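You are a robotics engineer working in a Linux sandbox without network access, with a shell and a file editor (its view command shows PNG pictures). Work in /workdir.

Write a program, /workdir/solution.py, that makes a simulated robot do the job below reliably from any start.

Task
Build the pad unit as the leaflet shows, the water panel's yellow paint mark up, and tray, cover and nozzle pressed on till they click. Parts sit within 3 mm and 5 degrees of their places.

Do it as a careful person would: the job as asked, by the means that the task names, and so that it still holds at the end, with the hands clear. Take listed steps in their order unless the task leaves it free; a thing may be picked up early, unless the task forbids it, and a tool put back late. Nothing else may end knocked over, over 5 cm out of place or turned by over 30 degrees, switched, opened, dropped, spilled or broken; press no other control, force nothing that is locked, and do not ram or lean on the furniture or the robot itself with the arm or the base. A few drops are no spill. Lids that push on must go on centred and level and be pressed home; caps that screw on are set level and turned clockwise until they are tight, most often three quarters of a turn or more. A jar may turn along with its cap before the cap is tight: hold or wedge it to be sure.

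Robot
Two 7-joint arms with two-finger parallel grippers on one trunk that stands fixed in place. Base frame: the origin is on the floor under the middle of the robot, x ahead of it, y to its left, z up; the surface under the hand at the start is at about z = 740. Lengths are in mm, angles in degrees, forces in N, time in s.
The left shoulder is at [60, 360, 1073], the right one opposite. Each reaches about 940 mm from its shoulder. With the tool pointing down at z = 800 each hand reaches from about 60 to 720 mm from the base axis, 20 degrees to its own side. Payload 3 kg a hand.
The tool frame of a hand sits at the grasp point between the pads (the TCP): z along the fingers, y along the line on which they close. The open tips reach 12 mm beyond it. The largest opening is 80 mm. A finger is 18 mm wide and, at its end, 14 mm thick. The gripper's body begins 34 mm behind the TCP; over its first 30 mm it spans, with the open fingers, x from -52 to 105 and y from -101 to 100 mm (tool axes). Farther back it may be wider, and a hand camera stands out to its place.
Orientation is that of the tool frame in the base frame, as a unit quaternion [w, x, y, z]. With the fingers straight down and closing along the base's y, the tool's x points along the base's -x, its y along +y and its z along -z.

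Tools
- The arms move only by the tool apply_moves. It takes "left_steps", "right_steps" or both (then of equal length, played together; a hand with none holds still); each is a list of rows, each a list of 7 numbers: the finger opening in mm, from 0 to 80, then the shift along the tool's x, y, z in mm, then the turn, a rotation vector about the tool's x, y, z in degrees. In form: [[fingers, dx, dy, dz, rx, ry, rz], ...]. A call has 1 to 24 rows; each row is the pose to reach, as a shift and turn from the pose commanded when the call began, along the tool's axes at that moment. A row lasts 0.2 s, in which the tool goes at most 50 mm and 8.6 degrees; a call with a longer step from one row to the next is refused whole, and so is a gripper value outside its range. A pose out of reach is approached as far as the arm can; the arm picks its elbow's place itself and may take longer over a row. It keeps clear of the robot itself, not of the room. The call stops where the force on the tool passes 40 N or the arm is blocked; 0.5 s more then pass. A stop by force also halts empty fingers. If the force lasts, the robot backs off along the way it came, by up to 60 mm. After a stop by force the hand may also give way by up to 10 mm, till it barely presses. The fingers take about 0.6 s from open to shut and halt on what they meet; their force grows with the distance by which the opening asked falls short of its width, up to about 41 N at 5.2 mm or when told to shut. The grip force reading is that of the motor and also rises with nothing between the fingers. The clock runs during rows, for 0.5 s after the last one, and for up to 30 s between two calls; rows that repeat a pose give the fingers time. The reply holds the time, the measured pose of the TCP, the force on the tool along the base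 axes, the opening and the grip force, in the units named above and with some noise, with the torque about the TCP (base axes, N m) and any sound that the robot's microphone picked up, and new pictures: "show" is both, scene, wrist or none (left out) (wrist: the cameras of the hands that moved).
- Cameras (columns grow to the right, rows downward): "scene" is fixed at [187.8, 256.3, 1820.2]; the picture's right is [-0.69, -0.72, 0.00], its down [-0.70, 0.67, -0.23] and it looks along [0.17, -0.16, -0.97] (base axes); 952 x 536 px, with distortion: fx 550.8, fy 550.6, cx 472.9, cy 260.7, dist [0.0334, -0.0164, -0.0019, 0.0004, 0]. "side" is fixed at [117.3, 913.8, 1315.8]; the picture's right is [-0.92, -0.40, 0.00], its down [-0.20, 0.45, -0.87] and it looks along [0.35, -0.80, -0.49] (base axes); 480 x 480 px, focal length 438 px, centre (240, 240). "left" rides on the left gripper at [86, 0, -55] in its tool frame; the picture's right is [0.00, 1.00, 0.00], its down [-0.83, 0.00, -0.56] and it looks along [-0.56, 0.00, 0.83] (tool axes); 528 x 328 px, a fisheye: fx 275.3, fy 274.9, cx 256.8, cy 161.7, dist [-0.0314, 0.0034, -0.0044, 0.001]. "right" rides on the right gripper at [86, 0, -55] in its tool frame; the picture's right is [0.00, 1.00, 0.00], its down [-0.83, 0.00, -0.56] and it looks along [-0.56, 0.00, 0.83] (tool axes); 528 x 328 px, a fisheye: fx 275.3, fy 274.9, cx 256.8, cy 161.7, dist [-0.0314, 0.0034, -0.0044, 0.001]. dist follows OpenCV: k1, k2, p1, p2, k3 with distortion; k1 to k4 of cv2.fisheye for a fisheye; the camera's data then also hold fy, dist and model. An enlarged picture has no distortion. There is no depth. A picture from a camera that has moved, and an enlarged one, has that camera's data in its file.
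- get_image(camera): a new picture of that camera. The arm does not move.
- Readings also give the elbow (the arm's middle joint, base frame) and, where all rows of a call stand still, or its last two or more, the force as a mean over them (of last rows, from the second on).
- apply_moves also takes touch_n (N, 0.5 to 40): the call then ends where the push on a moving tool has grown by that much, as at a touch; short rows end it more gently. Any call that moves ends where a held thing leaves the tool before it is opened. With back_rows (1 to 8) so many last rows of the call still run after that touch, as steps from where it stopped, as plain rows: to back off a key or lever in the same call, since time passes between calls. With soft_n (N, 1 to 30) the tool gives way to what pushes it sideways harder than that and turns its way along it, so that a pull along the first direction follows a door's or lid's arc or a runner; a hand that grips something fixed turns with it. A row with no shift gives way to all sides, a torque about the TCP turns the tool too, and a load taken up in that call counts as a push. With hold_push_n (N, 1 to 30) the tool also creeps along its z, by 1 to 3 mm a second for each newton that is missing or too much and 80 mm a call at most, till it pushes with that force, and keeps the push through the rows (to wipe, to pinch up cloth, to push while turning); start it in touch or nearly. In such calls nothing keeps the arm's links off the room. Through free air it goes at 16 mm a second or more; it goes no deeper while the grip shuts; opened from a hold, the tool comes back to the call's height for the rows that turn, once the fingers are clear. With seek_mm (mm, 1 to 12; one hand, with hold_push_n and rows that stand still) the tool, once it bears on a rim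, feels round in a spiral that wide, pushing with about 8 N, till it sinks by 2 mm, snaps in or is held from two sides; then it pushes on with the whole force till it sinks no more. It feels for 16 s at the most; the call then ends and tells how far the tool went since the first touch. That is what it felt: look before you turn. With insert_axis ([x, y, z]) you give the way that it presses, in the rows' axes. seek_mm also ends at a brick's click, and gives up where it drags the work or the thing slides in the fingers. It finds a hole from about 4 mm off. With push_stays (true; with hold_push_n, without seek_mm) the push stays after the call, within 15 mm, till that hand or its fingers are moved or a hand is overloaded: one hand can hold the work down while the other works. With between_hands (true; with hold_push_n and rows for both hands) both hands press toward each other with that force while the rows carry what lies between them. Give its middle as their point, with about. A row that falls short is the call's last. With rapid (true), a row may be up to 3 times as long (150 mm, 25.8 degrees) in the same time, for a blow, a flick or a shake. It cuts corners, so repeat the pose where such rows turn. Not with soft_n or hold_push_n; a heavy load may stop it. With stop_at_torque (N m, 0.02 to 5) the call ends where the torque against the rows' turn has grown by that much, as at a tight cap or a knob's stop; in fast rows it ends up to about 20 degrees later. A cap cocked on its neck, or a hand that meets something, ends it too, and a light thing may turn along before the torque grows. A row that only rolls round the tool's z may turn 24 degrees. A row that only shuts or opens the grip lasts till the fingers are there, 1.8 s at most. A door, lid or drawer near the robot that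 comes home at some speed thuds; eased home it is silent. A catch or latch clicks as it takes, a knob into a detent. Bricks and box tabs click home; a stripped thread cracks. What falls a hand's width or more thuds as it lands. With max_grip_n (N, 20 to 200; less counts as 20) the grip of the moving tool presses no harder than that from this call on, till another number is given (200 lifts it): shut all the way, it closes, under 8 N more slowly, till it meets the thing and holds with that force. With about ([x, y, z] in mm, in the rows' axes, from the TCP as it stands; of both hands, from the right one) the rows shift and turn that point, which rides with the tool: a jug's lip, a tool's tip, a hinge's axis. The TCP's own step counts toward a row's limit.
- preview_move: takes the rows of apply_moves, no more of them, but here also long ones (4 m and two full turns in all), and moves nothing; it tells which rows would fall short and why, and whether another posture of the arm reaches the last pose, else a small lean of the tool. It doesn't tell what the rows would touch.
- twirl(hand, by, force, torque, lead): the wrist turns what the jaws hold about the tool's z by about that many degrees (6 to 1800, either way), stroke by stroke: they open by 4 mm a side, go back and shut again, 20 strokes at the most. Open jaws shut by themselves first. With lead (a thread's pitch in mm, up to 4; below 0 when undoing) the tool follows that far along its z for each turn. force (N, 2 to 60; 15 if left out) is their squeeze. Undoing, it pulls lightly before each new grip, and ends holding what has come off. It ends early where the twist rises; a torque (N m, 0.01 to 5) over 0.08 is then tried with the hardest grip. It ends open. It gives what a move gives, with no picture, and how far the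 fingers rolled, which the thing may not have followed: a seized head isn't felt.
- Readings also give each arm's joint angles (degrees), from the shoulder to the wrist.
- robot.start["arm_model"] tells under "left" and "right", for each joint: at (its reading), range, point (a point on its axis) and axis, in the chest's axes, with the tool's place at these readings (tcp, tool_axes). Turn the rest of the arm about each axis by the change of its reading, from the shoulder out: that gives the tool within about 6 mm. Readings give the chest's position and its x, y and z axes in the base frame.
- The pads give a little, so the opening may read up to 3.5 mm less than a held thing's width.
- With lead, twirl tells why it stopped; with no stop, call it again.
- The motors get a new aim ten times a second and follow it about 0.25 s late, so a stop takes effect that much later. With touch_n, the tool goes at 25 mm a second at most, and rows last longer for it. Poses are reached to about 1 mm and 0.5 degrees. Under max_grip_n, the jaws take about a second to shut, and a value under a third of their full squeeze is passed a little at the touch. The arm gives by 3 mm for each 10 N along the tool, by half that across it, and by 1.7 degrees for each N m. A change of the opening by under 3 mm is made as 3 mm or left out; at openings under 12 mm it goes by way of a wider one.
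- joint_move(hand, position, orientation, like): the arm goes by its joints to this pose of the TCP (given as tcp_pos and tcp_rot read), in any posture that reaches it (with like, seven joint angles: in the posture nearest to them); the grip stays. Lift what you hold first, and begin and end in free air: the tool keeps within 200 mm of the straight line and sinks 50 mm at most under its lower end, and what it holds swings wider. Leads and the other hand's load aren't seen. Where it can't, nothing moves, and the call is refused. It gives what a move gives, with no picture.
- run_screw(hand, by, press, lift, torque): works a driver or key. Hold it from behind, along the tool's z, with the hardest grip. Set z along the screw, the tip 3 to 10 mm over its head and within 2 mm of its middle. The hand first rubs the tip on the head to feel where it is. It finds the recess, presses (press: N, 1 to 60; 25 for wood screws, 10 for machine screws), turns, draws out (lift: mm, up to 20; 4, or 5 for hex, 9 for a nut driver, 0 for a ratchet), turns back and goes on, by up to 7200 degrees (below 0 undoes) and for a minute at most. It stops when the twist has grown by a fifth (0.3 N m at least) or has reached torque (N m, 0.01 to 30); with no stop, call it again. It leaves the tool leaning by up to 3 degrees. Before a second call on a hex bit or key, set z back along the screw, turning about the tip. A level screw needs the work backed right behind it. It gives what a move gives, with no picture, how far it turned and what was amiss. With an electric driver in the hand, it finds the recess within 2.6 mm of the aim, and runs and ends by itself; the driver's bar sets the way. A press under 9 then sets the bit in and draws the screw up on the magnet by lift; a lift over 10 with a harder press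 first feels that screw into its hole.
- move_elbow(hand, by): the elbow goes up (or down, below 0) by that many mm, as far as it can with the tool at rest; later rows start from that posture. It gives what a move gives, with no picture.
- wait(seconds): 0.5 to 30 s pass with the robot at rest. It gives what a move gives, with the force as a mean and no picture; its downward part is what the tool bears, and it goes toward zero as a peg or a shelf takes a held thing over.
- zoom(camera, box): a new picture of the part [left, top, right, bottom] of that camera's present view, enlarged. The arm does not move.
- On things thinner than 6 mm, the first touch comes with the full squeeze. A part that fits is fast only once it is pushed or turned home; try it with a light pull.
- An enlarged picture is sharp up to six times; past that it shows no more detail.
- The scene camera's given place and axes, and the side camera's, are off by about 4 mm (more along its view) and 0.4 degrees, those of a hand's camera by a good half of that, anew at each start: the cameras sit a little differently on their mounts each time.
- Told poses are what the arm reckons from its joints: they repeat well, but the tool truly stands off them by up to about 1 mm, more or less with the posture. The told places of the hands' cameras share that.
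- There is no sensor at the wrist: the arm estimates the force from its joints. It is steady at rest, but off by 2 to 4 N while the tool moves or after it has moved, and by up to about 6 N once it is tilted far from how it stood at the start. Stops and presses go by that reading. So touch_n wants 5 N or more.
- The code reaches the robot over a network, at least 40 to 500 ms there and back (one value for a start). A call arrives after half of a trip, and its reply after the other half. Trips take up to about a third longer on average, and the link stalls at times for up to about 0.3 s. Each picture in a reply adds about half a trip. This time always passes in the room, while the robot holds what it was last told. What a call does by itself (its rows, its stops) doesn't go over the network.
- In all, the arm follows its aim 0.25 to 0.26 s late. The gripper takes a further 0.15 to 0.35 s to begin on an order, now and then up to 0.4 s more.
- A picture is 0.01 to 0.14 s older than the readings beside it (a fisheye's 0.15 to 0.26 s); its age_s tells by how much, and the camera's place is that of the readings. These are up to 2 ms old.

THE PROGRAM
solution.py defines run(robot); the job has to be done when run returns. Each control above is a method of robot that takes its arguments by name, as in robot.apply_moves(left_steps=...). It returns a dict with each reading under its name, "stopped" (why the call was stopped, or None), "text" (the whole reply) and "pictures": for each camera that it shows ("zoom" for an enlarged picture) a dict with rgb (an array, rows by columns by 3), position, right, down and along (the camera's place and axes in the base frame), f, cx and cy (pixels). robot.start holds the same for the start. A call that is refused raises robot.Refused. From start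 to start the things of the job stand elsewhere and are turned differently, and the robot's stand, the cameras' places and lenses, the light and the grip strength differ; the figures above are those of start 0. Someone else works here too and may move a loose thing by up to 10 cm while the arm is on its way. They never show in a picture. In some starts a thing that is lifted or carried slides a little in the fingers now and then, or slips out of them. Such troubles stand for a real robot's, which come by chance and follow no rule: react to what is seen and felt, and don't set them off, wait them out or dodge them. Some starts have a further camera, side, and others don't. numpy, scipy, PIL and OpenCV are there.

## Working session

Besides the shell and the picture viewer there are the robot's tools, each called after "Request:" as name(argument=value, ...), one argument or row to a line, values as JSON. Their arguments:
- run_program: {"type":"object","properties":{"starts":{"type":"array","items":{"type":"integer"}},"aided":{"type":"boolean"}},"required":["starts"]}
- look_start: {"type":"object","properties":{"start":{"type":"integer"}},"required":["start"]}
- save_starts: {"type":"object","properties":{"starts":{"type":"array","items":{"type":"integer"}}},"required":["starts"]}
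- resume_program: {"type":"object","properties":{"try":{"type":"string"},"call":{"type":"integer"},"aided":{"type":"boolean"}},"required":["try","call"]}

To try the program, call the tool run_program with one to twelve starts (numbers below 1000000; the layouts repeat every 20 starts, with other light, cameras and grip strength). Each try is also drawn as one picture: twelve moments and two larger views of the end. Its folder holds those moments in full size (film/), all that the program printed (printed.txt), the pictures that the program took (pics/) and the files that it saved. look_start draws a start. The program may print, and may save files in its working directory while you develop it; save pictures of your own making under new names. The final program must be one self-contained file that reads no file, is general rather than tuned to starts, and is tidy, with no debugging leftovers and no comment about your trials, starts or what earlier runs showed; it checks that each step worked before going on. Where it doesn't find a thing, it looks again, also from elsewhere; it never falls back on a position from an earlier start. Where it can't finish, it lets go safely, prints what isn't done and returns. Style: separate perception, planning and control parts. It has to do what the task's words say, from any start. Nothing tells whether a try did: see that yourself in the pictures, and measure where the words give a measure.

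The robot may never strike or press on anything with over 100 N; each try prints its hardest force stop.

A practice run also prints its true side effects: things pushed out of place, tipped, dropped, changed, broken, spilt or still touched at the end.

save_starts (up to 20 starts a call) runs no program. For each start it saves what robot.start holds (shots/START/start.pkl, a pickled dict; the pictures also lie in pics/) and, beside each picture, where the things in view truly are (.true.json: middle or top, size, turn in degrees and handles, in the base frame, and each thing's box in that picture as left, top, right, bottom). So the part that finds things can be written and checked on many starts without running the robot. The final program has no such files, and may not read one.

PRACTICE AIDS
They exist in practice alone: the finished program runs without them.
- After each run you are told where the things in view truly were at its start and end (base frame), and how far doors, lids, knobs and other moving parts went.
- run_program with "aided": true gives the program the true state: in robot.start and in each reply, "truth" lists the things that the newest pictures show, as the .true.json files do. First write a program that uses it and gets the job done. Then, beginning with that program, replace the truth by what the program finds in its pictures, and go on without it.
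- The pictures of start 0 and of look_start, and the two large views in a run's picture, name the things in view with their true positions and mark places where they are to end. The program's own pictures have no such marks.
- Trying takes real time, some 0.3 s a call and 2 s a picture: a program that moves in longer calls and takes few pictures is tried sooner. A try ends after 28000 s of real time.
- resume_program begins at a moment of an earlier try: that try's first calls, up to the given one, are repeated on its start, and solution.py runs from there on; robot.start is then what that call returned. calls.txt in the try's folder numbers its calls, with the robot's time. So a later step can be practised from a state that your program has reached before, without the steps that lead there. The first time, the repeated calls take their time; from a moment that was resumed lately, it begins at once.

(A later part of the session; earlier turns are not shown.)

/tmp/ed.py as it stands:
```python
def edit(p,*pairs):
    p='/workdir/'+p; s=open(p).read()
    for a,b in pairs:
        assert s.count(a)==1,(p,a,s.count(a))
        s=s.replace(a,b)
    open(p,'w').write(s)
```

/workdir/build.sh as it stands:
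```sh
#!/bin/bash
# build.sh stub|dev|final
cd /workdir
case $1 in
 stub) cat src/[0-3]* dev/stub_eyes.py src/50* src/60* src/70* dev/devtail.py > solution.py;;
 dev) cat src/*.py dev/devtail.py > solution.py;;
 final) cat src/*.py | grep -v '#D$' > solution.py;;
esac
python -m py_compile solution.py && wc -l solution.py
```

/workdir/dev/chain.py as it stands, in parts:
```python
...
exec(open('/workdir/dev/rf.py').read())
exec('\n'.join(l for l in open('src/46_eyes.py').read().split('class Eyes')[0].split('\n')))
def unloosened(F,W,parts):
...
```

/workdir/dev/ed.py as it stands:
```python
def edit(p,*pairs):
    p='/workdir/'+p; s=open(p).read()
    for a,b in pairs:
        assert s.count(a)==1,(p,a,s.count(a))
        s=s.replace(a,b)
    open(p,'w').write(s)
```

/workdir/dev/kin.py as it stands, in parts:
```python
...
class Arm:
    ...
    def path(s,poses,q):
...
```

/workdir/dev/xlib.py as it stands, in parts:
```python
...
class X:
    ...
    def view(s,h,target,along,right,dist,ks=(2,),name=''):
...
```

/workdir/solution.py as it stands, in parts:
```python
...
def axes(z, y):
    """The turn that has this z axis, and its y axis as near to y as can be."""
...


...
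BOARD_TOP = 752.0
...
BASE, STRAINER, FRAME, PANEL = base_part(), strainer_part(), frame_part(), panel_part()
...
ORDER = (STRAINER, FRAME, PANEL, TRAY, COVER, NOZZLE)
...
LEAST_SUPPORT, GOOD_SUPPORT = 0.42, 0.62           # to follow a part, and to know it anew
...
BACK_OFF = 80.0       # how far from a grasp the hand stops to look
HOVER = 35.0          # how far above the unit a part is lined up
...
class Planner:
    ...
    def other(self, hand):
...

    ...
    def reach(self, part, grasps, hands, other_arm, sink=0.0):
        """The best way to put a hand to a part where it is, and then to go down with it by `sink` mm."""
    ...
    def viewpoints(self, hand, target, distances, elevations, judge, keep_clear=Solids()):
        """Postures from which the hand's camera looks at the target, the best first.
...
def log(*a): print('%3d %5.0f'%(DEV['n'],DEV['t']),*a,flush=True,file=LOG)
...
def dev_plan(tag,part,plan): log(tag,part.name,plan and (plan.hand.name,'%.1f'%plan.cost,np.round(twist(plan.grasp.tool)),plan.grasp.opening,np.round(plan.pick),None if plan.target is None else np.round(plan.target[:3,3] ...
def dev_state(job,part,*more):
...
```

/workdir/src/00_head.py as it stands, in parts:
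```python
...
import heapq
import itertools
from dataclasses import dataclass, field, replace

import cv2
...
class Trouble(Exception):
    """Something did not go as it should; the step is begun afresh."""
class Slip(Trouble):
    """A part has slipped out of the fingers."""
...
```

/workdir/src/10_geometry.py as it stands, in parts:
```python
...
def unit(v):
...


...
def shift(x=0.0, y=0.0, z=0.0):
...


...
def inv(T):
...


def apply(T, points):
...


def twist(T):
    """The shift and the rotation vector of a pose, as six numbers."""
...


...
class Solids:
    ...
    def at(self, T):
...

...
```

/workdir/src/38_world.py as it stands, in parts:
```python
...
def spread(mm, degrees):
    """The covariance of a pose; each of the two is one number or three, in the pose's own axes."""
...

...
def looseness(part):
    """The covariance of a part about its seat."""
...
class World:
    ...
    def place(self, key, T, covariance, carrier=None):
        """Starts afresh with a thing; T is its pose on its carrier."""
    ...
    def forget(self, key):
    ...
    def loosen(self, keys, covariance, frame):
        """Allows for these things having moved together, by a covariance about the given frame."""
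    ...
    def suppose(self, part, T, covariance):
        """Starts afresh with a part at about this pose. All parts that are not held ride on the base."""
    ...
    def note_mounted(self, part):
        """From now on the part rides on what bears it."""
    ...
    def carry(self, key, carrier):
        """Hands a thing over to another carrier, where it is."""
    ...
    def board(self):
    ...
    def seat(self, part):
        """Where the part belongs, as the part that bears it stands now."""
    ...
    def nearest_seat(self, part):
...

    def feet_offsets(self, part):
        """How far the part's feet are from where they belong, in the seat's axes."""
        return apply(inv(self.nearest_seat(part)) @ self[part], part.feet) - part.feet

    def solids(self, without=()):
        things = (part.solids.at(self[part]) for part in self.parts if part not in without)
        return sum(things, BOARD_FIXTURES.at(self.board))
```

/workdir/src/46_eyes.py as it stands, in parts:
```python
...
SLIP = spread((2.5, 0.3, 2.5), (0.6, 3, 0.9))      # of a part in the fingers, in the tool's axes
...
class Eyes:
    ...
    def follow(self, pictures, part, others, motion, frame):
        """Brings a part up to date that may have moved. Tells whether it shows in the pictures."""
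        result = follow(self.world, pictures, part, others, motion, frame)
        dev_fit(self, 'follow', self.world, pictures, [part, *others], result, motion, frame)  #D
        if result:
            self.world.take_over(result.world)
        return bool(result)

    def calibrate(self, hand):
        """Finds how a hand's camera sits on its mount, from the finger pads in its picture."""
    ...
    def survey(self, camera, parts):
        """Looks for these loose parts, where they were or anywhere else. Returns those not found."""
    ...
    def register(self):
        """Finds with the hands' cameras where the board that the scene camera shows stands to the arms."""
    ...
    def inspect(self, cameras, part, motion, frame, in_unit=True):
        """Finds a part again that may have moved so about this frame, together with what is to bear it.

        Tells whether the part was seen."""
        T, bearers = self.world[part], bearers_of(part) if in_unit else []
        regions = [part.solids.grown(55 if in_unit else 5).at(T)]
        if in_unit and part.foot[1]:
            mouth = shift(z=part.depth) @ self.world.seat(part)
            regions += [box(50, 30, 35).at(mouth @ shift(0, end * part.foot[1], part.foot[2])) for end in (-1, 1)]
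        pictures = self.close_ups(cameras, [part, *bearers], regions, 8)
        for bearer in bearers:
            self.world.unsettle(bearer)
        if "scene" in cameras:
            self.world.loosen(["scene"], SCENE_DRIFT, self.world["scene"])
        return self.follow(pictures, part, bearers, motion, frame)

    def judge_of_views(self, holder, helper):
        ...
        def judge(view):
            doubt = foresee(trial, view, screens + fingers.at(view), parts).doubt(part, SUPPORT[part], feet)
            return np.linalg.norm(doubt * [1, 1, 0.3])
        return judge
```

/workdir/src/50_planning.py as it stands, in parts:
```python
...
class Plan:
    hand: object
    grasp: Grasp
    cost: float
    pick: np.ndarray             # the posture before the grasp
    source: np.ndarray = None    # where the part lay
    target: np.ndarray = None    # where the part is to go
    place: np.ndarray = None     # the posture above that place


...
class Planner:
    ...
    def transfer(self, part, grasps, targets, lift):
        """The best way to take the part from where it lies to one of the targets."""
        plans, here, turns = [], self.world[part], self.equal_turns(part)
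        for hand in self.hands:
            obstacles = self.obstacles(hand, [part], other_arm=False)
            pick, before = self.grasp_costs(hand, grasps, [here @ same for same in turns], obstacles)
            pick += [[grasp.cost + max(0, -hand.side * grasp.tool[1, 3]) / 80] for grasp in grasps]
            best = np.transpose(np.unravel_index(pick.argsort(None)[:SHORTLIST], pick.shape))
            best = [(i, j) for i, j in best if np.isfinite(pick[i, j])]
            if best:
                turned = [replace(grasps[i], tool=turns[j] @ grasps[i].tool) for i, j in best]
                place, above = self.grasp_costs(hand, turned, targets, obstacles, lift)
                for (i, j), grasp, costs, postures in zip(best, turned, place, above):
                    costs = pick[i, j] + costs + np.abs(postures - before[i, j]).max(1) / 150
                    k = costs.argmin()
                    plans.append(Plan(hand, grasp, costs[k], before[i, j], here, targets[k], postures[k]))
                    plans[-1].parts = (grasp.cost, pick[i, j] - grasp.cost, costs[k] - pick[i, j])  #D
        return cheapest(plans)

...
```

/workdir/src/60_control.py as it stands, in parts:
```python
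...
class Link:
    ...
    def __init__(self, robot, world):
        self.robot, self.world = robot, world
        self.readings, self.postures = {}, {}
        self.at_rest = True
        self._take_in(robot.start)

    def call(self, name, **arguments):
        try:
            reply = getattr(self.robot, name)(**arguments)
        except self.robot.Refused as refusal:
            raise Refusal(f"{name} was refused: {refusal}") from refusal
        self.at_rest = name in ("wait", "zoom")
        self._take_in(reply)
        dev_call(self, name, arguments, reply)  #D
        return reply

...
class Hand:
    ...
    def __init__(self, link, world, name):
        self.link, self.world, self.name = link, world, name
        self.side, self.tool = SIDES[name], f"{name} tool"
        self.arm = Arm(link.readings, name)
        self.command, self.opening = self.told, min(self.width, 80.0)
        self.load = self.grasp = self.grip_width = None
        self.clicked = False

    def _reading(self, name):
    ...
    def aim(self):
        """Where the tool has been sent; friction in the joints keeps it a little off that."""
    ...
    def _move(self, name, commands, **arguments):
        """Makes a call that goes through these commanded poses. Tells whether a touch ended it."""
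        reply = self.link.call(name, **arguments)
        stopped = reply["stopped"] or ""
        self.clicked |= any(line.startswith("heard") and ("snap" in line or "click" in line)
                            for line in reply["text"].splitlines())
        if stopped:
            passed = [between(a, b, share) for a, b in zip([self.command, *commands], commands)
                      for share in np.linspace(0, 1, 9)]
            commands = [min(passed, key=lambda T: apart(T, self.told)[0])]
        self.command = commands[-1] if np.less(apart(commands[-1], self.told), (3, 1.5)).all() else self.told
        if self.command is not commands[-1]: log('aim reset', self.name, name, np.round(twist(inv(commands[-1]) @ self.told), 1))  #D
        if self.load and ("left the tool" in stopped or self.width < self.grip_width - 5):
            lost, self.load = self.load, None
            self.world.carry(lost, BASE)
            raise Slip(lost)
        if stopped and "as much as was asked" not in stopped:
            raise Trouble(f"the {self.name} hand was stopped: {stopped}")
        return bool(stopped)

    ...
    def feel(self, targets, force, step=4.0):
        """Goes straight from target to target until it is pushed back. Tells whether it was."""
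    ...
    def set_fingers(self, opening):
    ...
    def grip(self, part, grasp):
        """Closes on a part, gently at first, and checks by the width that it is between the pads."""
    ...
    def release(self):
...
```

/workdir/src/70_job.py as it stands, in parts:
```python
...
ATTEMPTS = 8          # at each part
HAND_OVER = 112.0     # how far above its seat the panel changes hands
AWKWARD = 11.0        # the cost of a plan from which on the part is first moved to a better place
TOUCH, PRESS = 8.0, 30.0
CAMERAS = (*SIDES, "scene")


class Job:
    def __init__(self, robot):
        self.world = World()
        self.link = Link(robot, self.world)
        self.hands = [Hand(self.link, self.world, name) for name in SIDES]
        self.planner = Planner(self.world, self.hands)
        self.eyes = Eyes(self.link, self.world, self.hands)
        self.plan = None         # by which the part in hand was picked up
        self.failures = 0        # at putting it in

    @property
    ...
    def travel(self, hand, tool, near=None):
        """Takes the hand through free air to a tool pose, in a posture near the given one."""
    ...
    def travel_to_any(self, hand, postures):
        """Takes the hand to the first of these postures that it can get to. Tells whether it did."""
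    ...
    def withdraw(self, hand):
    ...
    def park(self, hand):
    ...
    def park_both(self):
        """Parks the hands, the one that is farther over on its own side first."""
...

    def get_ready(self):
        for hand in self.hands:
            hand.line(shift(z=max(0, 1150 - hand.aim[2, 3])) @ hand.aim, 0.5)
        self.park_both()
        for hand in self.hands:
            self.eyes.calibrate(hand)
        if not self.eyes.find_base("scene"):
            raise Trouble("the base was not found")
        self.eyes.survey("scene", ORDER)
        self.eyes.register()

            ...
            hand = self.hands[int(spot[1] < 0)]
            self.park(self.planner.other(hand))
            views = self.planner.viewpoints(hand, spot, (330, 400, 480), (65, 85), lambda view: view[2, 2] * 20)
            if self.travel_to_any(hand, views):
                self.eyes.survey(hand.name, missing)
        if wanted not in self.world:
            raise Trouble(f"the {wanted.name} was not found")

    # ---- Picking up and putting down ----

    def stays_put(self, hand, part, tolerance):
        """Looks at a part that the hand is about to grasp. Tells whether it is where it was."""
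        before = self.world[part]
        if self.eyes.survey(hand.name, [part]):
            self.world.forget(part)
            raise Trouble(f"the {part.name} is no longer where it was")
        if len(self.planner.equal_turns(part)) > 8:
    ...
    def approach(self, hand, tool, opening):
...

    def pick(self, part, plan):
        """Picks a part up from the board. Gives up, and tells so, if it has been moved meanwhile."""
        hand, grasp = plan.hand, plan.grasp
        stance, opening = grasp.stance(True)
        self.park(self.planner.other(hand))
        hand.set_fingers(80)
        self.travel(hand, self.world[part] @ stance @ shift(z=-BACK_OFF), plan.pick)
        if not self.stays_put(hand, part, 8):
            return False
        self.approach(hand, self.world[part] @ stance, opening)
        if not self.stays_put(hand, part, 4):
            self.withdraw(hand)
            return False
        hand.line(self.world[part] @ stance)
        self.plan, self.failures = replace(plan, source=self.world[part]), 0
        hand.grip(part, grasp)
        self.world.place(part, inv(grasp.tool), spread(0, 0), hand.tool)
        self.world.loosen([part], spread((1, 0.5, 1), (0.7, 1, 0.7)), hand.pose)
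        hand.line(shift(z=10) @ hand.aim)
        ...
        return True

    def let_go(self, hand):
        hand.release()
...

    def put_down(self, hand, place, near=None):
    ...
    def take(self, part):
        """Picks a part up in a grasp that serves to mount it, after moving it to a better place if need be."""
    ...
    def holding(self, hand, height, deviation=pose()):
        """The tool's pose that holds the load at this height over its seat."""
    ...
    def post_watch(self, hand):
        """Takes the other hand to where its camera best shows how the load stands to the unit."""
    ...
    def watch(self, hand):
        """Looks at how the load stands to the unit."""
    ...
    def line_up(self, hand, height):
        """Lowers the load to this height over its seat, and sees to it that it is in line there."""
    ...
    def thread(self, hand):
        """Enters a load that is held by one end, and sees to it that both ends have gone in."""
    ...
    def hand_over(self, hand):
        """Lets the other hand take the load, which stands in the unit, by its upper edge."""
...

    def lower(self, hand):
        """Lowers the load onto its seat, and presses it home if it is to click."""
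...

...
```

```bash
cd /workdir; rm -rf /tmp/src_bak_ctx6; cp -r src /tmp/src_bak_ctx6; cat > /tmp/e.py <<'EOF'
import sys; sys.path.insert(0,'dev')
from ed import edit
edit('src/00_head.py',("import itertools\n","import itertools\nfrom contextlib import suppress\n"))
edit('src/60_control.py',
("        self.at_rest = True\n","        self.at_rest = True\n        self.clicked = False\n"),
("""        self.at_rest = name in ("wait", "zoom")
""","""        self.at_rest = name in ("wait", "zoom")
        self.clicked |= any(line.startswith("heard") and ("snap" in line or "click" in line)
                            for line in reply["text"].splitlines())
"""),
("        self.load = self.grasp = self.grip_width = None\n        self.clicked = False\n","        self.load = self.grasp = self.grip_width = None\n"),
("""        reply = self.link.call(name, **arguments)
        stopped = reply["stopped"] or ""
        self.clicked |= any(line.startswith("heard") and ("snap" in line or "click" in line)
                            for line in reply["text"].splitlines())
""","""        stopped = self.link.call(name, **arguments)["stopped"] or ""
"""),
("""            lost, self.load = self.load, None
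            self.world.carry(lost, BASE)
            raise Slip(lost)
""","""            lost = self.load
            self.release()
            raise Slip(lost)
"""))
edit('src/46_eyes.py',
('''        """Brings a part up to date that may have moved. Tells whether it shows in the pictures."""''',
 '''        """Brings a part up to date that may have moved. Tells how well it shows; 0 if it does not."""'''),
("        return bool(result)\n","        return result.support[part] if result else 0.0\n"),
("        Tells whether the part was seen.\"\"\"","        Tells how well the part shows; 0 if it does not.\"\"\""),
("doubt * [1, 1, 0.3]","doubt * [1, 1, 0.5]"))
edit('src/38_world.py',
("    def solids(self, without=()):",'''    def over_seat(self, part):
        """Tells whether a part is in the unit or above it, roughly in line with its seat."""
        return part in self and np.abs(self.feet_offsets(part)[:, :2]).max() < 45

    def solids(self, without=()):'''))
s=open('src/70_job.py').read()
def between(s,a,b,new):
    i=s.index(a); j=s.index(b,i) if b else len(s)
    return s[:i]+new+s[j:]
s=s.replace("""TOUCH, PRESS = 8.0, 30.0
""","""TOUCH, PRESS = 8.0, 30.0
TOLERANCE = 2.2       # how far from its place a part may seem to be, as first put in
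""")
s=s.replace("""        self.failures = 0        # at putting it in
""","""        self.failures = 0        # at putting it in with this grip
        self.corrections = 0     # how often it has been taken up again to set it better
        self.dropped = False
""")
s=between(s,"    def get_ready(self):","    # ---- Picking up",'''    def lookouts(self):
        """Yields cameras that look at the board: the scene camera, then a hand's from place after place."""
        self.park_both()
        yield "scene"
        for x, y in ((-60, -200), (-60, 200), (60, -300), (60, 300), (-100, 0), (120, 0)):
            spot = apply(self.world.board if BASE in self.world else shift(500, 0, BOARD_TOP), (x, y, 0))
            hand = self.hands[int(spot[1] < 0)]
            self.park(self.planner.other(hand))
            views = self.planner.viewpoints(hand, spot, (330, 400, 480), (65, 85), lambda view: view[2, 2] * 20)
            if self.travel_to_any(hand, views):
                yield hand.name

    def get_ready(self):
        for hand in self.hands:
            hand.line(shift(z=max(0, 1150 - hand.aim[2, 3])) @ hand.aim, 0.5)
        self.park_both()
        for hand in self.hands:
            self.eyes.calibrate(hand)
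        if not any(map(self.eyes.find_base, self.lookouts())):
            raise Trouble("the base was not found")
        self.eyes.survey("scene", ORDER)
        self.eyes.register()

    def search(self, wanted):
        """Looks for all loose parts, and goes on looking for those whose place is not known."""
        missing = [part for part in ORDER if part not in self.world.mounted]
        for camera in self.lookouts():
            self.eyes.survey(camera, missing)
            missing = [part for part in missing if part not in self.world]
            if not missing:
                break
        if wanted in missing:
            raise Trouble(f"the {wanted.name} was not found")

''')
s=between(s,"    def pick(self, part, plan):","    def let_go",'''    def lay_hold(self, part, plan):
        """Grips a part. Leaves it, and tells so, if it has been moved meanwhile."""
        hand, grasp = plan.hand, plan.grasp
        stance, opening = grasp.stance(True)
        self.park(self.planner.other(hand))
        hand.set_fingers(80)
        self.travel(hand, self.world[part] @ stance @ shift(z=-BACK_OFF), plan.pick)
        if not self.stays_put(hand, part, 8):
            return False
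        self.approach(hand, self.world[part] @ stance, opening)
        if not self.stays_put(hand, part, 4):
            self.withdraw(hand)
            return False
        hand.line(self.world[part] @ stance)
        self.plan, self.failures, self.dropped = replace(plan, source=self.world[part]), 0, False
        hand.grip(part, grasp)
        self.world.place(part, inv(grasp.tool), spread(0, 0), hand.tool)
        self.world.loosen([part], spread((1, 0.5, 1), (0.7, 1, 0.7)), hand.pose)
        return True

    def pick(self, part, plan):
        """Picks a part up from the board. Tells whether it was still there to be picked."""
        hand = plan.hand
        if not self.lay_hold(part, plan):
            return False
        hand.line(shift(z=10) @ hand.aim)
        hand.line(hand.aim @ shift(z=10 - BACK_OFF))
        self.eyes.inspect([hand.name], part, SLIP, hand.pose, in_unit=False)
        return True

''')
s=between(s,"    def lower(self, hand):",None,'''    def is_down(self, part):
        return self.link.clicked or self.world.feet_offsets(part)[:, 2].max() < min(7, part.depth - 3)

    def lower(self, hand):
        """Lowers the load onto its seat, and presses it home if it is to click."""
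        part = hand.load
        now = self.world.feet_offsets(part)[:, 2].mean()
        self.link.clicked = False
        hand.feel([self.holding(hand, now)] * 2 + [self.holding(hand, -9)], TOUCH, 2)
        log('down', np.round(self.world.feet_offsets(part).mean(0), 1), self.link.clicked, hand._reading('wrist_force'))  #D
        if part.clicks and not self.link.clicked and self.is_down(part):
            hand.feel([shift(z=-25) @ hand.aim], PRESS, 1.1)
            log('press', np.round(self.world.feet_offsets(part).mean(0), 1), self.link.clicked, hand._reading('wrist_force'))  #D
        if not self.link.clicked:
            self.watch(hand)
        if not self.is_down(part):
            raise Trouble(f"the {part.name} has not gone down to its seat")

    def insert(self):
        """Takes the part in hand into the unit and lets go of it there."""
        hand = self.holder
        part = hand.load
        if not hand.grasp.second:
            self.travel(hand, self.holding(hand, part.depth + HOVER), self.plan.place)
            self.eyes.inspect([hand.name], part, SLIP, hand.pose)
            self.post_watch(hand)
            self.watch(hand)
            self.line_up(hand, part.depth + 5)
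            if abs(hand.grasp.tool[1, 3]) > 100:
                self.thread(hand)
            elif part.depth > 30:
                self.line_up(hand, part.depth - 15)
            if part.second_grasps:
                self.hand_over(hand)
                hand = self.holder
        if hand.grasp.second:
            self.post_watch(hand)
            self.watch(hand)
            self.line_up(hand, 15)
        self.lower(hand)
        self.let_go(hand)

    def look_over(self, part):
        """Looks at a part that has been left in the unit, if need be from elsewhere. Tells whether it is there."""
        needed, motion = (GOOD_SUPPORT, spread((4, 4, 10), 3)) if self.dropped else (LEAST_SUPPORT, spread(2, 1))
        for hand in (None, *self.hands):
            if hand:
                self.park(self.planner.other(hand))
                middle = part.solids.at(self.world[part]).middle[:3, 3]
                views = self.planner.viewpoints(hand, middle, (250, 350), (28, 48, 65), lambda view: 5 * view[2, 2])
                self.travel_to_any(hand, views)
            if self.eyes.inspect(CAMERAS, part, motion, self.world[part]) >= needed or self.link.clicked:
                return True
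        return False

    def sits_well(self, part):
        distance = np.abs(apply(inv(self.world.nearest_seat(part)) @ self.world[part], part.solids.middle[:3, 3])
                          - part.solids.middle[:3, 3])[:2].max()
        return self.is_down(part) and distance < TOLERANCE + 0.6 * self.corrections

    def press_home(self, part):
        """Presses on a part with the fingertips."""
        plan = self.planner.reach(part, part.pushes, self.hands, False)
        dev_plan('push', part, plan)  #D
        if plan:
            hand, tool = plan.hand, self.world[part] @ plan.grasp.tool
            self.park(self.planner.other(hand))
            self.travel(hand, tool @ shift(z=-BACK_OFF), plan.pick)
            hand.set_fingers(plan.grasp.opening)
            hand.line(shift(z=15) @ tool)
            hand.feel([shift(z=-25) @ tool], PRESS + 5, 1.1)
            log('pushed', np.round(twist(inv(tool) @ hand.pose), 1), self.link.clicked, hand._reading('wrist_force'))  #D
            hand.line(shift(z=BACK_OFF / 2) @ tool)

    def take_again(self, part):
        """Lays hold of a part that stands in the unit."""
        self.corrections += 1
        plan = self.planner.reach(part, part.second_grasps or part.grasps, self.hands, False)
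        dev_plan('again', part, plan)  #D
        if plan:
            self.lay_hold(part, replace(plan, target=self.world[part], place=plan.pick))

    def mount(self, part):
        """Does what is still to be done for a part to sit in its place."""
        if not self.holder and not self.world.over_seat(part):
            self.search(part)
            self.take(part)
        if self.holder:
            self.insert()
        if not self.look_over(part):
            self.world.forget(part)
            raise Trouble(f"the {part.name} is not in the unit")
        dev_state(self, part, 'FINAL', self.link.clicked)  #D
        if part.clicks and not self.link.clicked and self.is_down(part):
            self.press_home(part)
        if not (self.link.clicked if part.clicks else self.sits_well(part)):
            self.take_again(part)
            raise Trouble(f"the {part.name} did not {'click' if part.clicks else 'sit well'}")
        self.world.note_mounted(part)

    # ---- Getting over trouble ----

    def get_clear(self):
        """Takes the hands away from what they are near, and a load out of the unit."""
        holder = self.holder
        for hand in self.hands:
            if hand is not holder:
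                self.withdraw(hand)
        if holder and self.world.over_seat(holder.load):
            with suppress(Refusal):
                self.park(self.planner.other(holder))
            height = 25 if holder.grasp.second else holder.load.depth + HOVER
            rise = height - self.world.feet_offsets(holder.load)[:, 2].min()
            holder.line(shift(z=max(0, rise)) @ holder.aim, 0.15)
        elif holder:
            self.withdraw(holder)

    def put_back(self):
        """Sets down what a hand holds: where it came from, or in the unit if it already stands there."""
        hand = self.holder
        if hand and hand.grasp.second:
            hand.feel([shift(z=-2 * HAND_OVER) @ hand.aim], TOUCH, 2)
            self.let_go(hand)
        elif hand:
            self.park(self.planner.other(hand))
            self.put_down(hand, self.plan.source, self.plan.pick)

    def recover(self, trouble):
        if isinstance(trouble, Slip) and not self.holder:
            part, self.dropped = trouble.part, True
            if self.world.over_seat(part):
                self.world.suppose(part, self.world.nearest_seat(part), looseness(part))
        self.get_clear()
        if self.dropped and not self.world.over_seat(part):
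            self.park_both()
            self.world.forget(part)
        self.failures += 1
        if self.failures >= 3:
            self.put_back()

    def persist(self, step, *arguments):
        """Does a step, and after any trouble gets the hands clear and does it again."""
        trouble = None
        for _ in range(ATTEMPTS):
            try:
                if trouble:
                    self.recover(trouble)
                return step(*arguments)
            except Trouble as new_trouble:
                trouble = new_trouble
                print(f"Trouble: {trouble}.")
                log('TROUBLE', trouble)  #D
        raise trouble

    def run(self):
        try:
            self.persist(self.get_ready)
            for part in ORDER:
                self.corrections, self.link.clicked = 0, False
                self.persist(self.mount, part)
        except Trouble:
            print("Not mounted:", ", ".join(part.name for part in ORDER if part not in self.world.mounted))
            for step in (self.get_clear, self.put_back):
                with suppress(Trouble):
                    step()
        else:
            print("The pad unit is built.")
        with suppress(Trouble):
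            self.persist(self.park_both)


def run(robot):
    Job(robot).run()
''')
s=s.replace('''        if isinstance(trouble, Slip) and not self.holder:
            part, self.dropped = trouble.part, True
            if self.world.over_seat(part):
                self.world.suppose(part, self.world.nearest_seat(part), looseness(part))
        self.get_clear()
        if self.dropped and not self.world.over_seat(part):
            self.park_both()
            self.world.forget(part)
        self.failures += 1
''','''        self.get_clear()
        if isinstance(trouble, Slip) and not self.holder:
            self.dropped = True
            self.park_both()
            if self.world.over_seat(trouble.part):
                self.world.suppose(trouble.part, self.world.nearest_seat(trouble.part), looseness(trouble.part))
            else:
                self.world.forget(trouble.part)
        self.failures += 1
''')
open('src/70_job.py','w').write(s)
EOF
python /tmp/e.py; ./build.sh dev; python -m pyflakes solution.py 2>/dev/null | head; cat src/10_geometry.py | sed -n 60,160p
```

```text
2252 solution.py

def angle_between(a, b):
    return np.degrees(np.arccos(np.clip(unit(a) @ unit(b), -1, 1)))


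def direction(heading, elevation=0.0):
    h, e = np.radians([heading, elevation])
    return np.array([np.cos(h) * np.cos(e), np.sin(h) * np.cos(e), np.sin(e)])


def span(limits):
    """A pair of limits; a single number stands for minus and plus that."""
    return np.array(sorted(limits) if np.ndim(limits) else (-limits, limits), float)


class Solids:
    """A set of boxes, each given by the pose of its middle and half its three lengths."""

    def __init__(self, poses=(), half=()):
        self.poses = np.reshape(poses, (-1, 4, 4))
        self.half = np.reshape(half, (-1, 3))

    def __add__(self, other):
        return Solids(np.r_[self.poses, other.poses], np.r_[self.half, other.half])

    def at(self, T):
        return Solids(T @ self.poses, self.half)

    def mirrored(self, *normals):
        """These boxes together with their mirror images."""
        solids = self
        for normal in normals:
            flip = pose(rotation=np.eye(3) - 2 * np.outer(normal, normal))
            solids = solids + Solids(flip @ solids.poses @ flip, solids.half)
        return solids

    def grown(self, by):
        return Solids(self.poses, self.half + by)

    @property
    def corners(self):
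        signs = np.array(list(itertools.product((-1, 1), repeat=3)))
        return np.concatenate([apply(T, signs * half) for T, half in zip(self.poses, self.half)])

    @property
    def middle(self):
        """A level frame at the middle of the boxes."""
        return pose((self.corners.min(0) + self.corners.max(0)) / 2)

    def _local(self, points):
        """The points' coordinates in each box's axes, by axis, box and point."""
        ways = self.poses[:, :3, :3].transpose(2, 0, 1)
        return ways @ points.T - (ways * self.poses[:, :3, 3]).sum(2, keepdims=True)

    def distances(self, points):
        """How far each point (columns) lies outside each box (rows)."""
        out = np.abs(self._local(points)) - self.half.T[..., None]
        return np.sqrt((np.maximum(out, 0) ** 2).sum(0)) + np.minimum(out.max(0), 0)

    def clearance(self, moving, poses, enough):
        """The gap to the moving boxes at each of their poses, by separating axes, up to `enough`."""
        if len(poses) > 200:
            return np.concatenate([self.clearance(moving, poses[i:i + 200], enough) for i in range(0, len(poses), 200)])
        placed = (np.asarray(poses)[:, None] @ moving.poses).reshape(-1, 4, 4)
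        half = np.tile(moving.half, (len(poses), 1))
        a, b = np.nonzero(self.distances(placed[:, :3, 3]) - np.linalg.norm(half, axis=1) < enough)
        own, other = self.poses[a, :3, :3].swapaxes(1, 2), placed[b, :3, :3].swapaxes(1, 2)
        offset = placed[b, :3, 3] - self.poses[a, :3, 3]
        crossed = np.cross(own[:, :, None], other[:, None]).reshape(-1, 9, 3) + 1e-7 * own[:, :1]
        ways = unit(np.concatenate([own, other, crossed, offset[:, None]], 1))
        gaps = (np.abs(ways @ offset[..., None])
                - np.abs(ways @ own.swapaxes(1, 2)) @ self.half[a, :, None]
                - np.abs(ways @ other.swapaxes(1, 2)) @ half[b, :, None]).max((1, 2))
        least = np.full(len(poses), float(enough))
        np.minimum.at(least, b // len(moving.half), gaps)
        return least

    def hide(self, eye, points, skin=0.7):
        """Which of these points lie behind or inside a box, seen from the eye."""
        start = self._local(eye[None])
        way = self._local(points) - start
        way[np.abs(way) < 1e-9] = 1e-9
        half = np.maximum(self.half - skin, 0.1).T[..., None]
        a, b = (-half - start) / way, (half - start) / way
        enter, leave = np.minimum(a, b).max(0), np.maximum(a, b).min(0)
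        return ((enter < leave) & (enter > 0) & (enter < 1)).any(0)


def box(x, y, z):
    limits = np.array([span(x), span(y), span(z)])
    return Solids(pose(limits.mean(1)), (limits[:, 1] - limits[:, 0]) / 2)


def cylinder(radius, z):
    """An upright cylinder, as four boxes that make up an octagon."""
    bar = box(0.96 * radius, 0.4 * radius, z)
    return sum((bar.at(turn(Z, angle)) for angle in (45, 90, 135)), bar)
```

```bash
cd /workdir; cat > /tmp/e.py <<'EOF'
import sys; sys.path.insert(0,'dev')
from ed import edit
edit('src/38_world.py',
('''    def feet_offsets(self, part):
        """How far the part's feet are from where they belong, in the seat's axes."""
        return apply(inv(self.nearest_seat(part)) @ self[part], part.feet) - part.feet
''','''    def offsets(self, part, points):
        """How far these points of a part are from where they belong, in the seat's axes."""
        return apply(inv(self.nearest_seat(part)) @ self[part], points) - points

    def feet_offsets(self, part):
        return self.offsets(part, part.feet)
'''))
edit('src/50_planning.py',
("    source: np.ndarray = None    # where the part lay\n",""),
("before[i, j], here, targets[k]","before[i, j], targets[k]"))
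edit('src/70_job.py',
("""        distance = np.abs(apply(inv(self.world.nearest_seat(part)) @ self.world[part], part.solids.middle[:3, 3])
                          - part.solids.middle[:3, 3])[:2].max()
""","""        distance = np.linalg.norm(self.world.offsets(part, part.solids.middle[:3, 3])[:2])
"""),
("self.plan, self.failures, self.dropped = replace(plan, source=self.world[part]), 0, False","self.plan, self.failures, self.dropped = plan, 0, False"),
("        self.plan = None         # by which the part in hand was picked up\n","        self.plan = None         # by which the part in hand was picked up\n        self.source = None       # where it lay\n"),
("""        hand = plan.hand
        if not self.lay_hold(part, plan):
            return False
""","""        hand = plan.hand
        if not self.lay_hold(part, plan):
            return False
        self.source = self.world[part]
"""),
("self.put_down(hand, self.plan.source, self.plan.pick)","self.put_down(hand, self.source)"),
("""        holder = self.holder
        for hand in self.hands:
""","""        if self.holder and self.link.clicked and self.world.over_seat(self.holder.load):
            self.let_go(self.holder)
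        holder = self.holder
        for hand in self.hands:
"""))
EOF
python /tmp/e.py; ./build.sh dev; grep -n "source" solution.py
```

```text
2257 solution.py
1809:        self.source = None       # where it lay
1935:        self.source = self.world[part]
2165:            self.put_down(hand, self.source)
```

Request:
run_program(
  starts=[30,31,32,33,34,35,36,37,38,39],
  aided=true,
)

```text
start 30: the program ran to its end; ended at 590 s after 478 calls; force stops 0; side effects: none; picture: runs/024_start30/film.png
truly, at the start (base frame, mm): drain strainer middle [514.0, -214.0, 764.0], turned 37.0 degrees; short pad frame middle [579.0, 307.0, 780.0], turned -90.0 degrees; small water panel middle [580.0, -330.0, 878.0], turned -32.0 degrees; black water tray middle [480.0, -15.0, 777.0], turned -90.0 degrees; splash cover middle [605.0, 307.0, 765.0], turned 0.0 degrees; feed nozzle middle [600.0, -259.0, 762.0], turned -70.0 degrees; drain base middle [640.0, -15.0, 804.0], turned -90.0 degrees; pad kit board middle [580.0, 30.0, 761.0], turned -90.0 degrees
truly, at the end (base frame, mm): drain strainer middle [640.0, -14.0, 770.0], turned 88.0 degrees; short pad frame middle [641.0, -15.0, 933.0], turned -90.0 degrees; small water panel middle [642.0, -16.0, 938.0], turned -90.0 degrees; black water tray middle [641.0, -15.0, 1065.0], turned -90.0 degrees; splash cover middle [641.0, -15.0, 1096.0], turned -90.0 degrees; feed nozzle middle [641.0, -15.0, 1117.0], turned 93.0 degrees
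Trouble: the nozzle slipped out of the fingers.
The pad unit is built.

start 31: the program ran to its end; ended at 674 s after 536 calls; force stops 0; side effects: none; picture: runs/024_start31/film.png
truly, at the start (base frame, mm): drain strainer middle [349.0, -269.0, 764.0], turned 159.0 degrees; short pad frame middle [429.0, 307.0, 780.0], turned -90.0 degrees; small water panel middle [430.0, -330.0, 878.0], turned -41.0 degrees; black water tray middle [330.0, -15.0, 777.0], turned -90.0 degrees; splash cover middle [455.0, 307.0, 765.0], turned 0.0 degrees; feed nozzle middle [374.0, -218.0, 762.0], turned 16.0 degrees; drain base middle [490.0, -15.0, 804.0], turned -90.0 degrees; pad leaflet middle [781.0, 225.0, 873.0], turned -93.0 degrees; pad kit board middle [430.0, 30.0, 761.0], turned -90.0 degrees; blue work t-shirt middle [658.0, -508.0, 788.0], its own corners (two of the hem, then the upper outer ends) [[649.0, -415.0, 749.0], [677.0, -519.0, 746.0], [528.0, -428.0, 756.0], [717.0, -439.0, 745.0]], the middle of its top edge [625.0, -617.0, 749.0], 12% lying open; white laundry tote middle [635.0, -516.0, 777.0], turned -180.0 degrees
truly, at the end (base frame, mm): drain strainer middle [490.0, -14.0, 770.0], turned -133.0 degrees; short pad frame middle [490.0, -14.0, 933.0], turned -90.0 degrees; small water panel middle [490.0, -14.0, 938.0], turned 90.0 degrees; black water tray middle [490.0, -14.0, 1065.0], turned -90.0 degrees; splash cover middle [490.0, -14.0, 1096.0], turned -90.0 degrees; feed nozzle middle [490.0, -13.0, 1117.0], turned 89.0 degrees
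Trouble: the fingers met something on the way to a part.
Trouble: the right arm did not get where it was sent.
Trouble: the cover has not gone down to its seat.
The pad unit is built.

start 32: the program ran to its end; ended at 502 s after 423 calls; force stops 0; side effects: none; picture: runs/024_start32/film.png
truly, at the start (base frame, mm): drain strainer middle [308.0, -264.0, 764.0], turned 61.0 degrees; short pad frame middle [429.0, 257.0, 780.0], turned -90.0 degrees; small water panel middle [430.0, -380.0, 878.0], turned -33.0 degrees; black water tray middle [330.0, -65.0, 777.0], turned -90.0 degrees; splash cover middle [455.0, 257.0, 765.0], turned 0.0 degrees; feed nozzle middle [462.0, -297.0, 762.0], turned 7.0 degrees; drain base middle [490.0, -65.0, 804.0], turned -90.0 degrees; pad kit board middle [430.0, -20.0, 761.0], turned -90.0 degrees
truly, at the end (base frame, mm): drain strainer middle [490.0, -65.0, 770.0], turned 104.0 degrees; short pad frame middle [490.0, -64.0, 933.0], turned -90.0 degrees; small water panel middle [490.0, -65.0, 938.0], turned -90.0 degrees; black water tray middle [490.0, -64.0, 1065.0], turned -90.0 degrees; splash cover middle [490.0, -64.0, 1096.0], turned -90.0 degrees; feed nozzle middle [490.0, -64.0, 1117.0], turned 90.0 degrees
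The pad unit is built.

start 33: the program ran to its end; ended at 652 s after 451 calls; force stops 0; side effects: none; picture: runs/024_start33/film.png
truly, at the start (base frame, mm): drain strainer middle [321.0, -253.0, 764.0], turned 105.0 degrees; short pad frame middle [429.0, 307.0, 780.0], turned -90.0 degrees; small water panel middle [430.0, -330.0, 878.0], turned -36.0 degrees; black water tray middle [326.0, -59.0, 777.0], turned -71.0 degrees; splash cover middle [455.0, 307.0, 765.0], turned 0.0 degrees; feed nozzle middle [460.0, -272.0, 762.0], turned 175.0 degrees; blue work t-shirt middle [658.0, -508.0, 788.0], its own corners (two of the hem, then the upper outer ends) [[649.0, -415.0, 749.0], [677.0, -519.0, 746.0], [528.0, -428.0, 756.0], [717.0, -439.0, 745.0]], the middle of its top edge [625.0, -617.0, 749.0], 12% lying open; drain base middle [490.0, -15.0, 804.0], turned -90.0 degrees; pad leaflet middle [788.0, 200.0, 873.0], turned -79.0 degrees; white laundry tote middle [635.0, -516.0, 777.0], turned -180.0 degrees; pad kit board middle [430.0, 30.0, 761.0], turned -90.0 degrees
truly, at the end (base frame, mm): drain strainer middle [490.0, -15.0, 770.0], turned 144.0 degrees; short pad frame middle [490.0, -14.0, 933.0], turned -90.0 degrees; small water panel middle [491.0, -14.0, 938.0], turned 90.0 degrees; black water tray middle [490.0, -14.0, 1065.0], turned -90.0 degrees; splash cover middle [490.0, -14.0, 1096.0], turned -90.0 degrees; feed nozzle middle [490.0, -14.0, 1117.0], turned 90.0 degrees
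The pad unit is built.

start 34: the program ran to its end; ended at 53 s after 67 calls; force stops 0; side effects: none; picture: runs/024_start34/film.png
truly, at the start (base frame, mm): drain strainer middle [501.0, -175.0, 764.0], turned 177.0 degrees; short pad frame middle [529.0, 307.0, 780.0], turned -90.0 degrees; small water panel middle [530.0, -330.0, 878.0], turned -33.0 degrees; black water tray middle [414.0, -68.0, 777.0], turned -85.0 degrees; splash cover middle [555.0, 307.0, 765.0], turned 0.0 degrees; feed nozzle middle [574.0, -202.0, 762.0], turned -98.0 degrees; drain base middle [590.0, -15.0, 804.0], turned -90.0 degrees; pad leaflet middle [909.0, 163.0, 873.0], turned -95.0 degrees; pad kit board middle [530.0, 30.0, 761.0], turned -90.0 degrees
truly, at the end (base frame, mm): drain strainer middle [501.0, -175.0, 764.0], turned 177.0 degrees; short pad frame middle [529.0, 307.0, 780.0], turned -90.0 degrees; small water panel middle [530.0, -330.0, 878.0], turned -33.0 degrees; black water tray middle [414.0, -68.0, 777.0], turned -85.0 degrees; splash cover middle [555.0, 307.0, 765.0], turned 0.0 degrees; feed nozzle middle [574.0, -202.0, 762.0], turned -98.0 degrees
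Trouble: there is no room to grasp the strainer.
Trouble: there is no room to grasp the strainer.
Trouble: there is no room to grasp the strainer.
Trouble: there is no room to grasp the strainer.
Trouble: there is no room to grasp the strainer.
Trouble: there is no room to grasp the strainer.
Trouble: there is no room to grasp the strainer.
Trouble: there is no room to grasp the strainer.
Not mounted: strainer, frame, panel, tray, cover, nozzle

start 35: the program ran to its end; ended at 521 s after 424 calls; force stops 0; side effects: none; picture: runs/024_start35/film.png
truly, at the start (base frame, mm): drain strainer middle [408.0, -252.0, 764.0], turned -25.0 degrees; short pad frame middle [529.0, 257.0, 780.0], turned -90.0 degrees; small water panel middle [530.0, -380.0, 878.0], turned -32.0 degrees; black water tray middle [430.0, -65.0, 777.0], turned -90.0 degrees; splash cover middle [555.0, 257.0, 765.0], turned 0.0 degrees; feed nozzle middle [580.0, -328.0, 762.0], turned -147.0 degrees; drain base middle [590.0, -65.0, 804.0], turned -90.0 degrees; pad kit board middle [530.0, -20.0, 761.0], turned -90.0 degrees
truly, at the end (base frame, mm): drain strainer middle [590.0, -65.0, 770.0], turned 18.0 degrees; short pad frame middle [590.0, -67.0, 933.0], turned -90.0 degrees; small water panel middle [589.0, -69.0, 938.0], turned -90.0 degrees; black water tray middle [590.0, -67.0, 1065.0], turned -90.0 degrees; splash cover middle [590.0, -67.0, 1096.0], turned -90.0 degrees; feed nozzle middle [590.0, -67.0, 1117.0], turned 90.0 degrees
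The pad unit is built.

start 36: the program ran to its end; ended at 948 s after 555 calls; force stops 0; side effects: none; picture: runs/024_start36/film.png
truly, at the start (base frame, mm): drain strainer middle [364.0, -120.0, 764.0], turned 161.0 degrees; short pad frame middle [429.0, 407.0, 780.0], turned -90.0 degrees; small water panel middle [430.0, -230.0, 878.0], turned -32.0 degrees; black water tray middle [330.0, 85.0, 777.0], turned -90.0 degrees; splash cover middle [455.0, 407.0, 765.0], turned 0.0 degrees; feed nozzle middle [457.0, -181.0, 762.0], turned 69.0 degrees; pad leaflet middle [767.0, 297.0, 873.0], turned -99.0 degrees; blue work t-shirt middle [658.0, -408.0, 788.0], its own corners (two of the hem, then the upper outer ends) [[649.0, -315.0, 749.0], [677.0, -419.0, 746.0], [528.0, -328.0, 756.0], [717.0, -339.0, 745.0]], the middle of its top edge [625.0, -517.0, 749.0], 12% lying open; drain base middle [490.0, 85.0, 804.0], turned -90.0 degrees; white laundry tote middle [635.0, -416.0, 777.0], turned -180.0 degrees; pad kit board middle [430.0, 130.0, 761.0], turned -90.0 degrees
truly, at the end (base frame, mm): drain strainer middle [490.0, 85.0, 770.0], turned -171.0 degrees; short pad frame middle [491.0, 85.0, 933.0], turned -90.0 degrees; small water panel middle [489.0, 85.0, 938.0], turned -90.0 degrees; black water tray middle [491.0, 85.0, 1065.0], turned -90.0 degrees; splash cover middle [491.0, 85.0, 1096.0], turned -90.0 degrees; feed nozzle middle [457.0, -181.0, 762.0], turned 69.0 degrees
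Trouble: the nozzle is no longer where it was.
Trouble: the nozzle is no longer where it was.
Trouble: the nozzle is no longer where it was.
Trouble: the nozzle is no longer where it was.
Trouble: the nozzle is no longer where it was.
Trouble: the nozzle is no longer where it was.
Trouble: the nozzle is no longer where it was.
Trouble: the nozzle is no longer where it was.
Not mounted: nozzle

start 37: the program ran to its end; ended at 737 s after 456 calls; force stops 0; side effects: none; picture: runs/024_start37/film.png
truly, at the start (base frame, mm): drain strainer middle [496.0, -321.0, 764.0], turned -108.0 degrees; short pad frame middle [579.0, 207.0, 780.0], turned -90.0 degrees; small water panel middle [580.0, -430.0, 878.0], turned -32.0 degrees; black water tray middle [475.0, -92.0, 777.0], turned -122.0 degrees; splash cover middle [605.0, 207.0, 765.0], turned 0.0 degrees; feed nozzle middle [617.0, -379.0, 762.0], turned -120.0 degrees; pad leaflet middle [901.0, 147.0, 873.0], turned -89.0 degrees; drain base middle [640.0, -115.0, 804.0], turned -90.0 degrees; pad kit board middle [580.0, -70.0, 761.0], turned -90.0 degrees; red plug middle [674.0, 388.0, 747.0], turned -90.0 degrees; red plug middle [674.0, 412.0, 747.0], turned -90.0 degrees
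truly, at the end (base frame, mm): drain strainer middle [640.0, -115.0, 770.0], turned -31.0 degrees; short pad frame middle [640.0, -114.0, 933.0], turned -90.0 degrees; small water panel middle [640.0, -115.0, 938.0], turned -90.0 degrees; black water tray middle [640.0, -114.0, 1065.0], turned -91.0 degrees; splash cover middle [640.0, -114.0, 1096.0], turned -90.0 degrees; feed nozzle middle [640.0, -114.0, 1117.0], turned 90.0 degrees
The pad unit is built.

start 38: the program ran to its end; ended at 512 s after 423 calls; force stops 0; side effects: none; picture: runs/024_start38/film.png
truly, at the start (base frame, mm): drain strainer middle [484.0, -157.0, 764.0], turned -58.0 degrees; short pad frame middle [529.0, 357.0, 780.0], turned -90.0 degrees; small water panel middle [530.0, -280.0, 878.0], turned -31.0 degrees; black water tray middle [430.0, 35.0, 777.0], turned -90.0 degrees; splash cover middle [555.0, 357.0, 765.0], turned 0.0 degrees; feed nozzle middle [494.0, 8.0, 762.0], turned -71.0 degrees; blue work t-shirt middle [758.0, -458.0, 788.0], its own corners (two of the hem, then the upper outer ends) [[749.0, -365.0, 749.0], [777.0, -469.0, 746.0], [628.0, -378.0, 756.0], [817.0, -389.0, 745.0]], the middle of its top edge [725.0, -567.0, 749.0], 12% lying open; drain base middle [590.0, 35.0, 804.0], turned -90.0 degrees; pad kit board middle [530.0, 80.0, 761.0], turned -90.0 degrees; white laundry tote middle [735.0, -466.0, 777.0], turned -180.0 degrees; pad leaflet middle [887.0, 173.0, 873.0], turned -73.0 degrees
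truly, at the end (base frame, mm): drain strainer middle [590.0, 36.0, 770.0], turned -5.0 degrees; short pad frame middle [591.0, 37.0, 933.0], turned -90.0 degrees; small water panel middle [590.0, 35.0, 938.0], turned -90.0 degrees; black water tray middle [591.0, 37.0, 1065.0], turned -90.0 degrees; splash cover middle [591.0, 37.0, 1096.0], turned -90.0 degrees; feed nozzle middle [591.0, 37.0, 1117.0], turned 91.0 degrees
The pad unit is built.

start 39: the program ran to its end; ended at 678 s after 525 calls; force stops 0; side effects: none; picture: runs/024_start39/film.png
truly, at the start (base frame, mm): drain strainer middle [359.0, -186.0, 764.0], turned 89.0 degrees; short pad frame middle [429.0, 307.0, 780.0], turned -90.0 degrees; small water panel middle [430.0, -330.0, 878.0], turned -59.0 degrees; black water tray middle [306.0, 0.0, 777.0], turned -68.0 degrees; splash cover middle [455.0, 307.0, 765.0], turned 0.0 degrees; feed nozzle middle [311.0, -198.0, 762.0], turned 95.0 degrees; blue work t-shirt middle [658.0, -508.0, 788.0], its own corners (two of the hem, then the upper outer ends) [[649.0, -415.0, 749.0], [677.0, -518.0, 746.0], [528.0, -427.0, 756.0], [717.0, -439.0, 745.0]], the middle of its top edge [626.0, -617.0, 749.0], 12% lying open; white laundry tote middle [635.0, -516.0, 777.0], turned -180.0 degrees; pad leaflet middle [808.0, 156.0, 873.0], turned -97.0 degrees; drain base middle [490.0, -15.0, 804.0], turned -90.0 degrees; pad kit board middle [430.0, 30.0, 761.0], turned -90.0 degrees
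truly, at the end (base frame, mm): drain strainer middle [491.0, -14.0, 770.0], turned 138.0 degrees; short pad frame middle [491.0, -13.0, 933.0], turned -90.0 degrees; small water panel middle [490.0, -12.0, 938.0], turned 90.0 degrees; black water tray middle [491.0, -13.0, 1065.0], turned -90.0 degrees; splash cover middle [491.0, -13.0, 1096.0], turned -90.0 degrees; feed nozzle middle [491.0, -14.0, 1117.0], turned 91.0 degrees
Trouble: the fingers met something on the way to a part.
Trouble: the right arm did not get where it was sent.
Trouble: the panel did not sit well.
Trouble: the cover slipped out of the fingers.
The pad unit is built.
```

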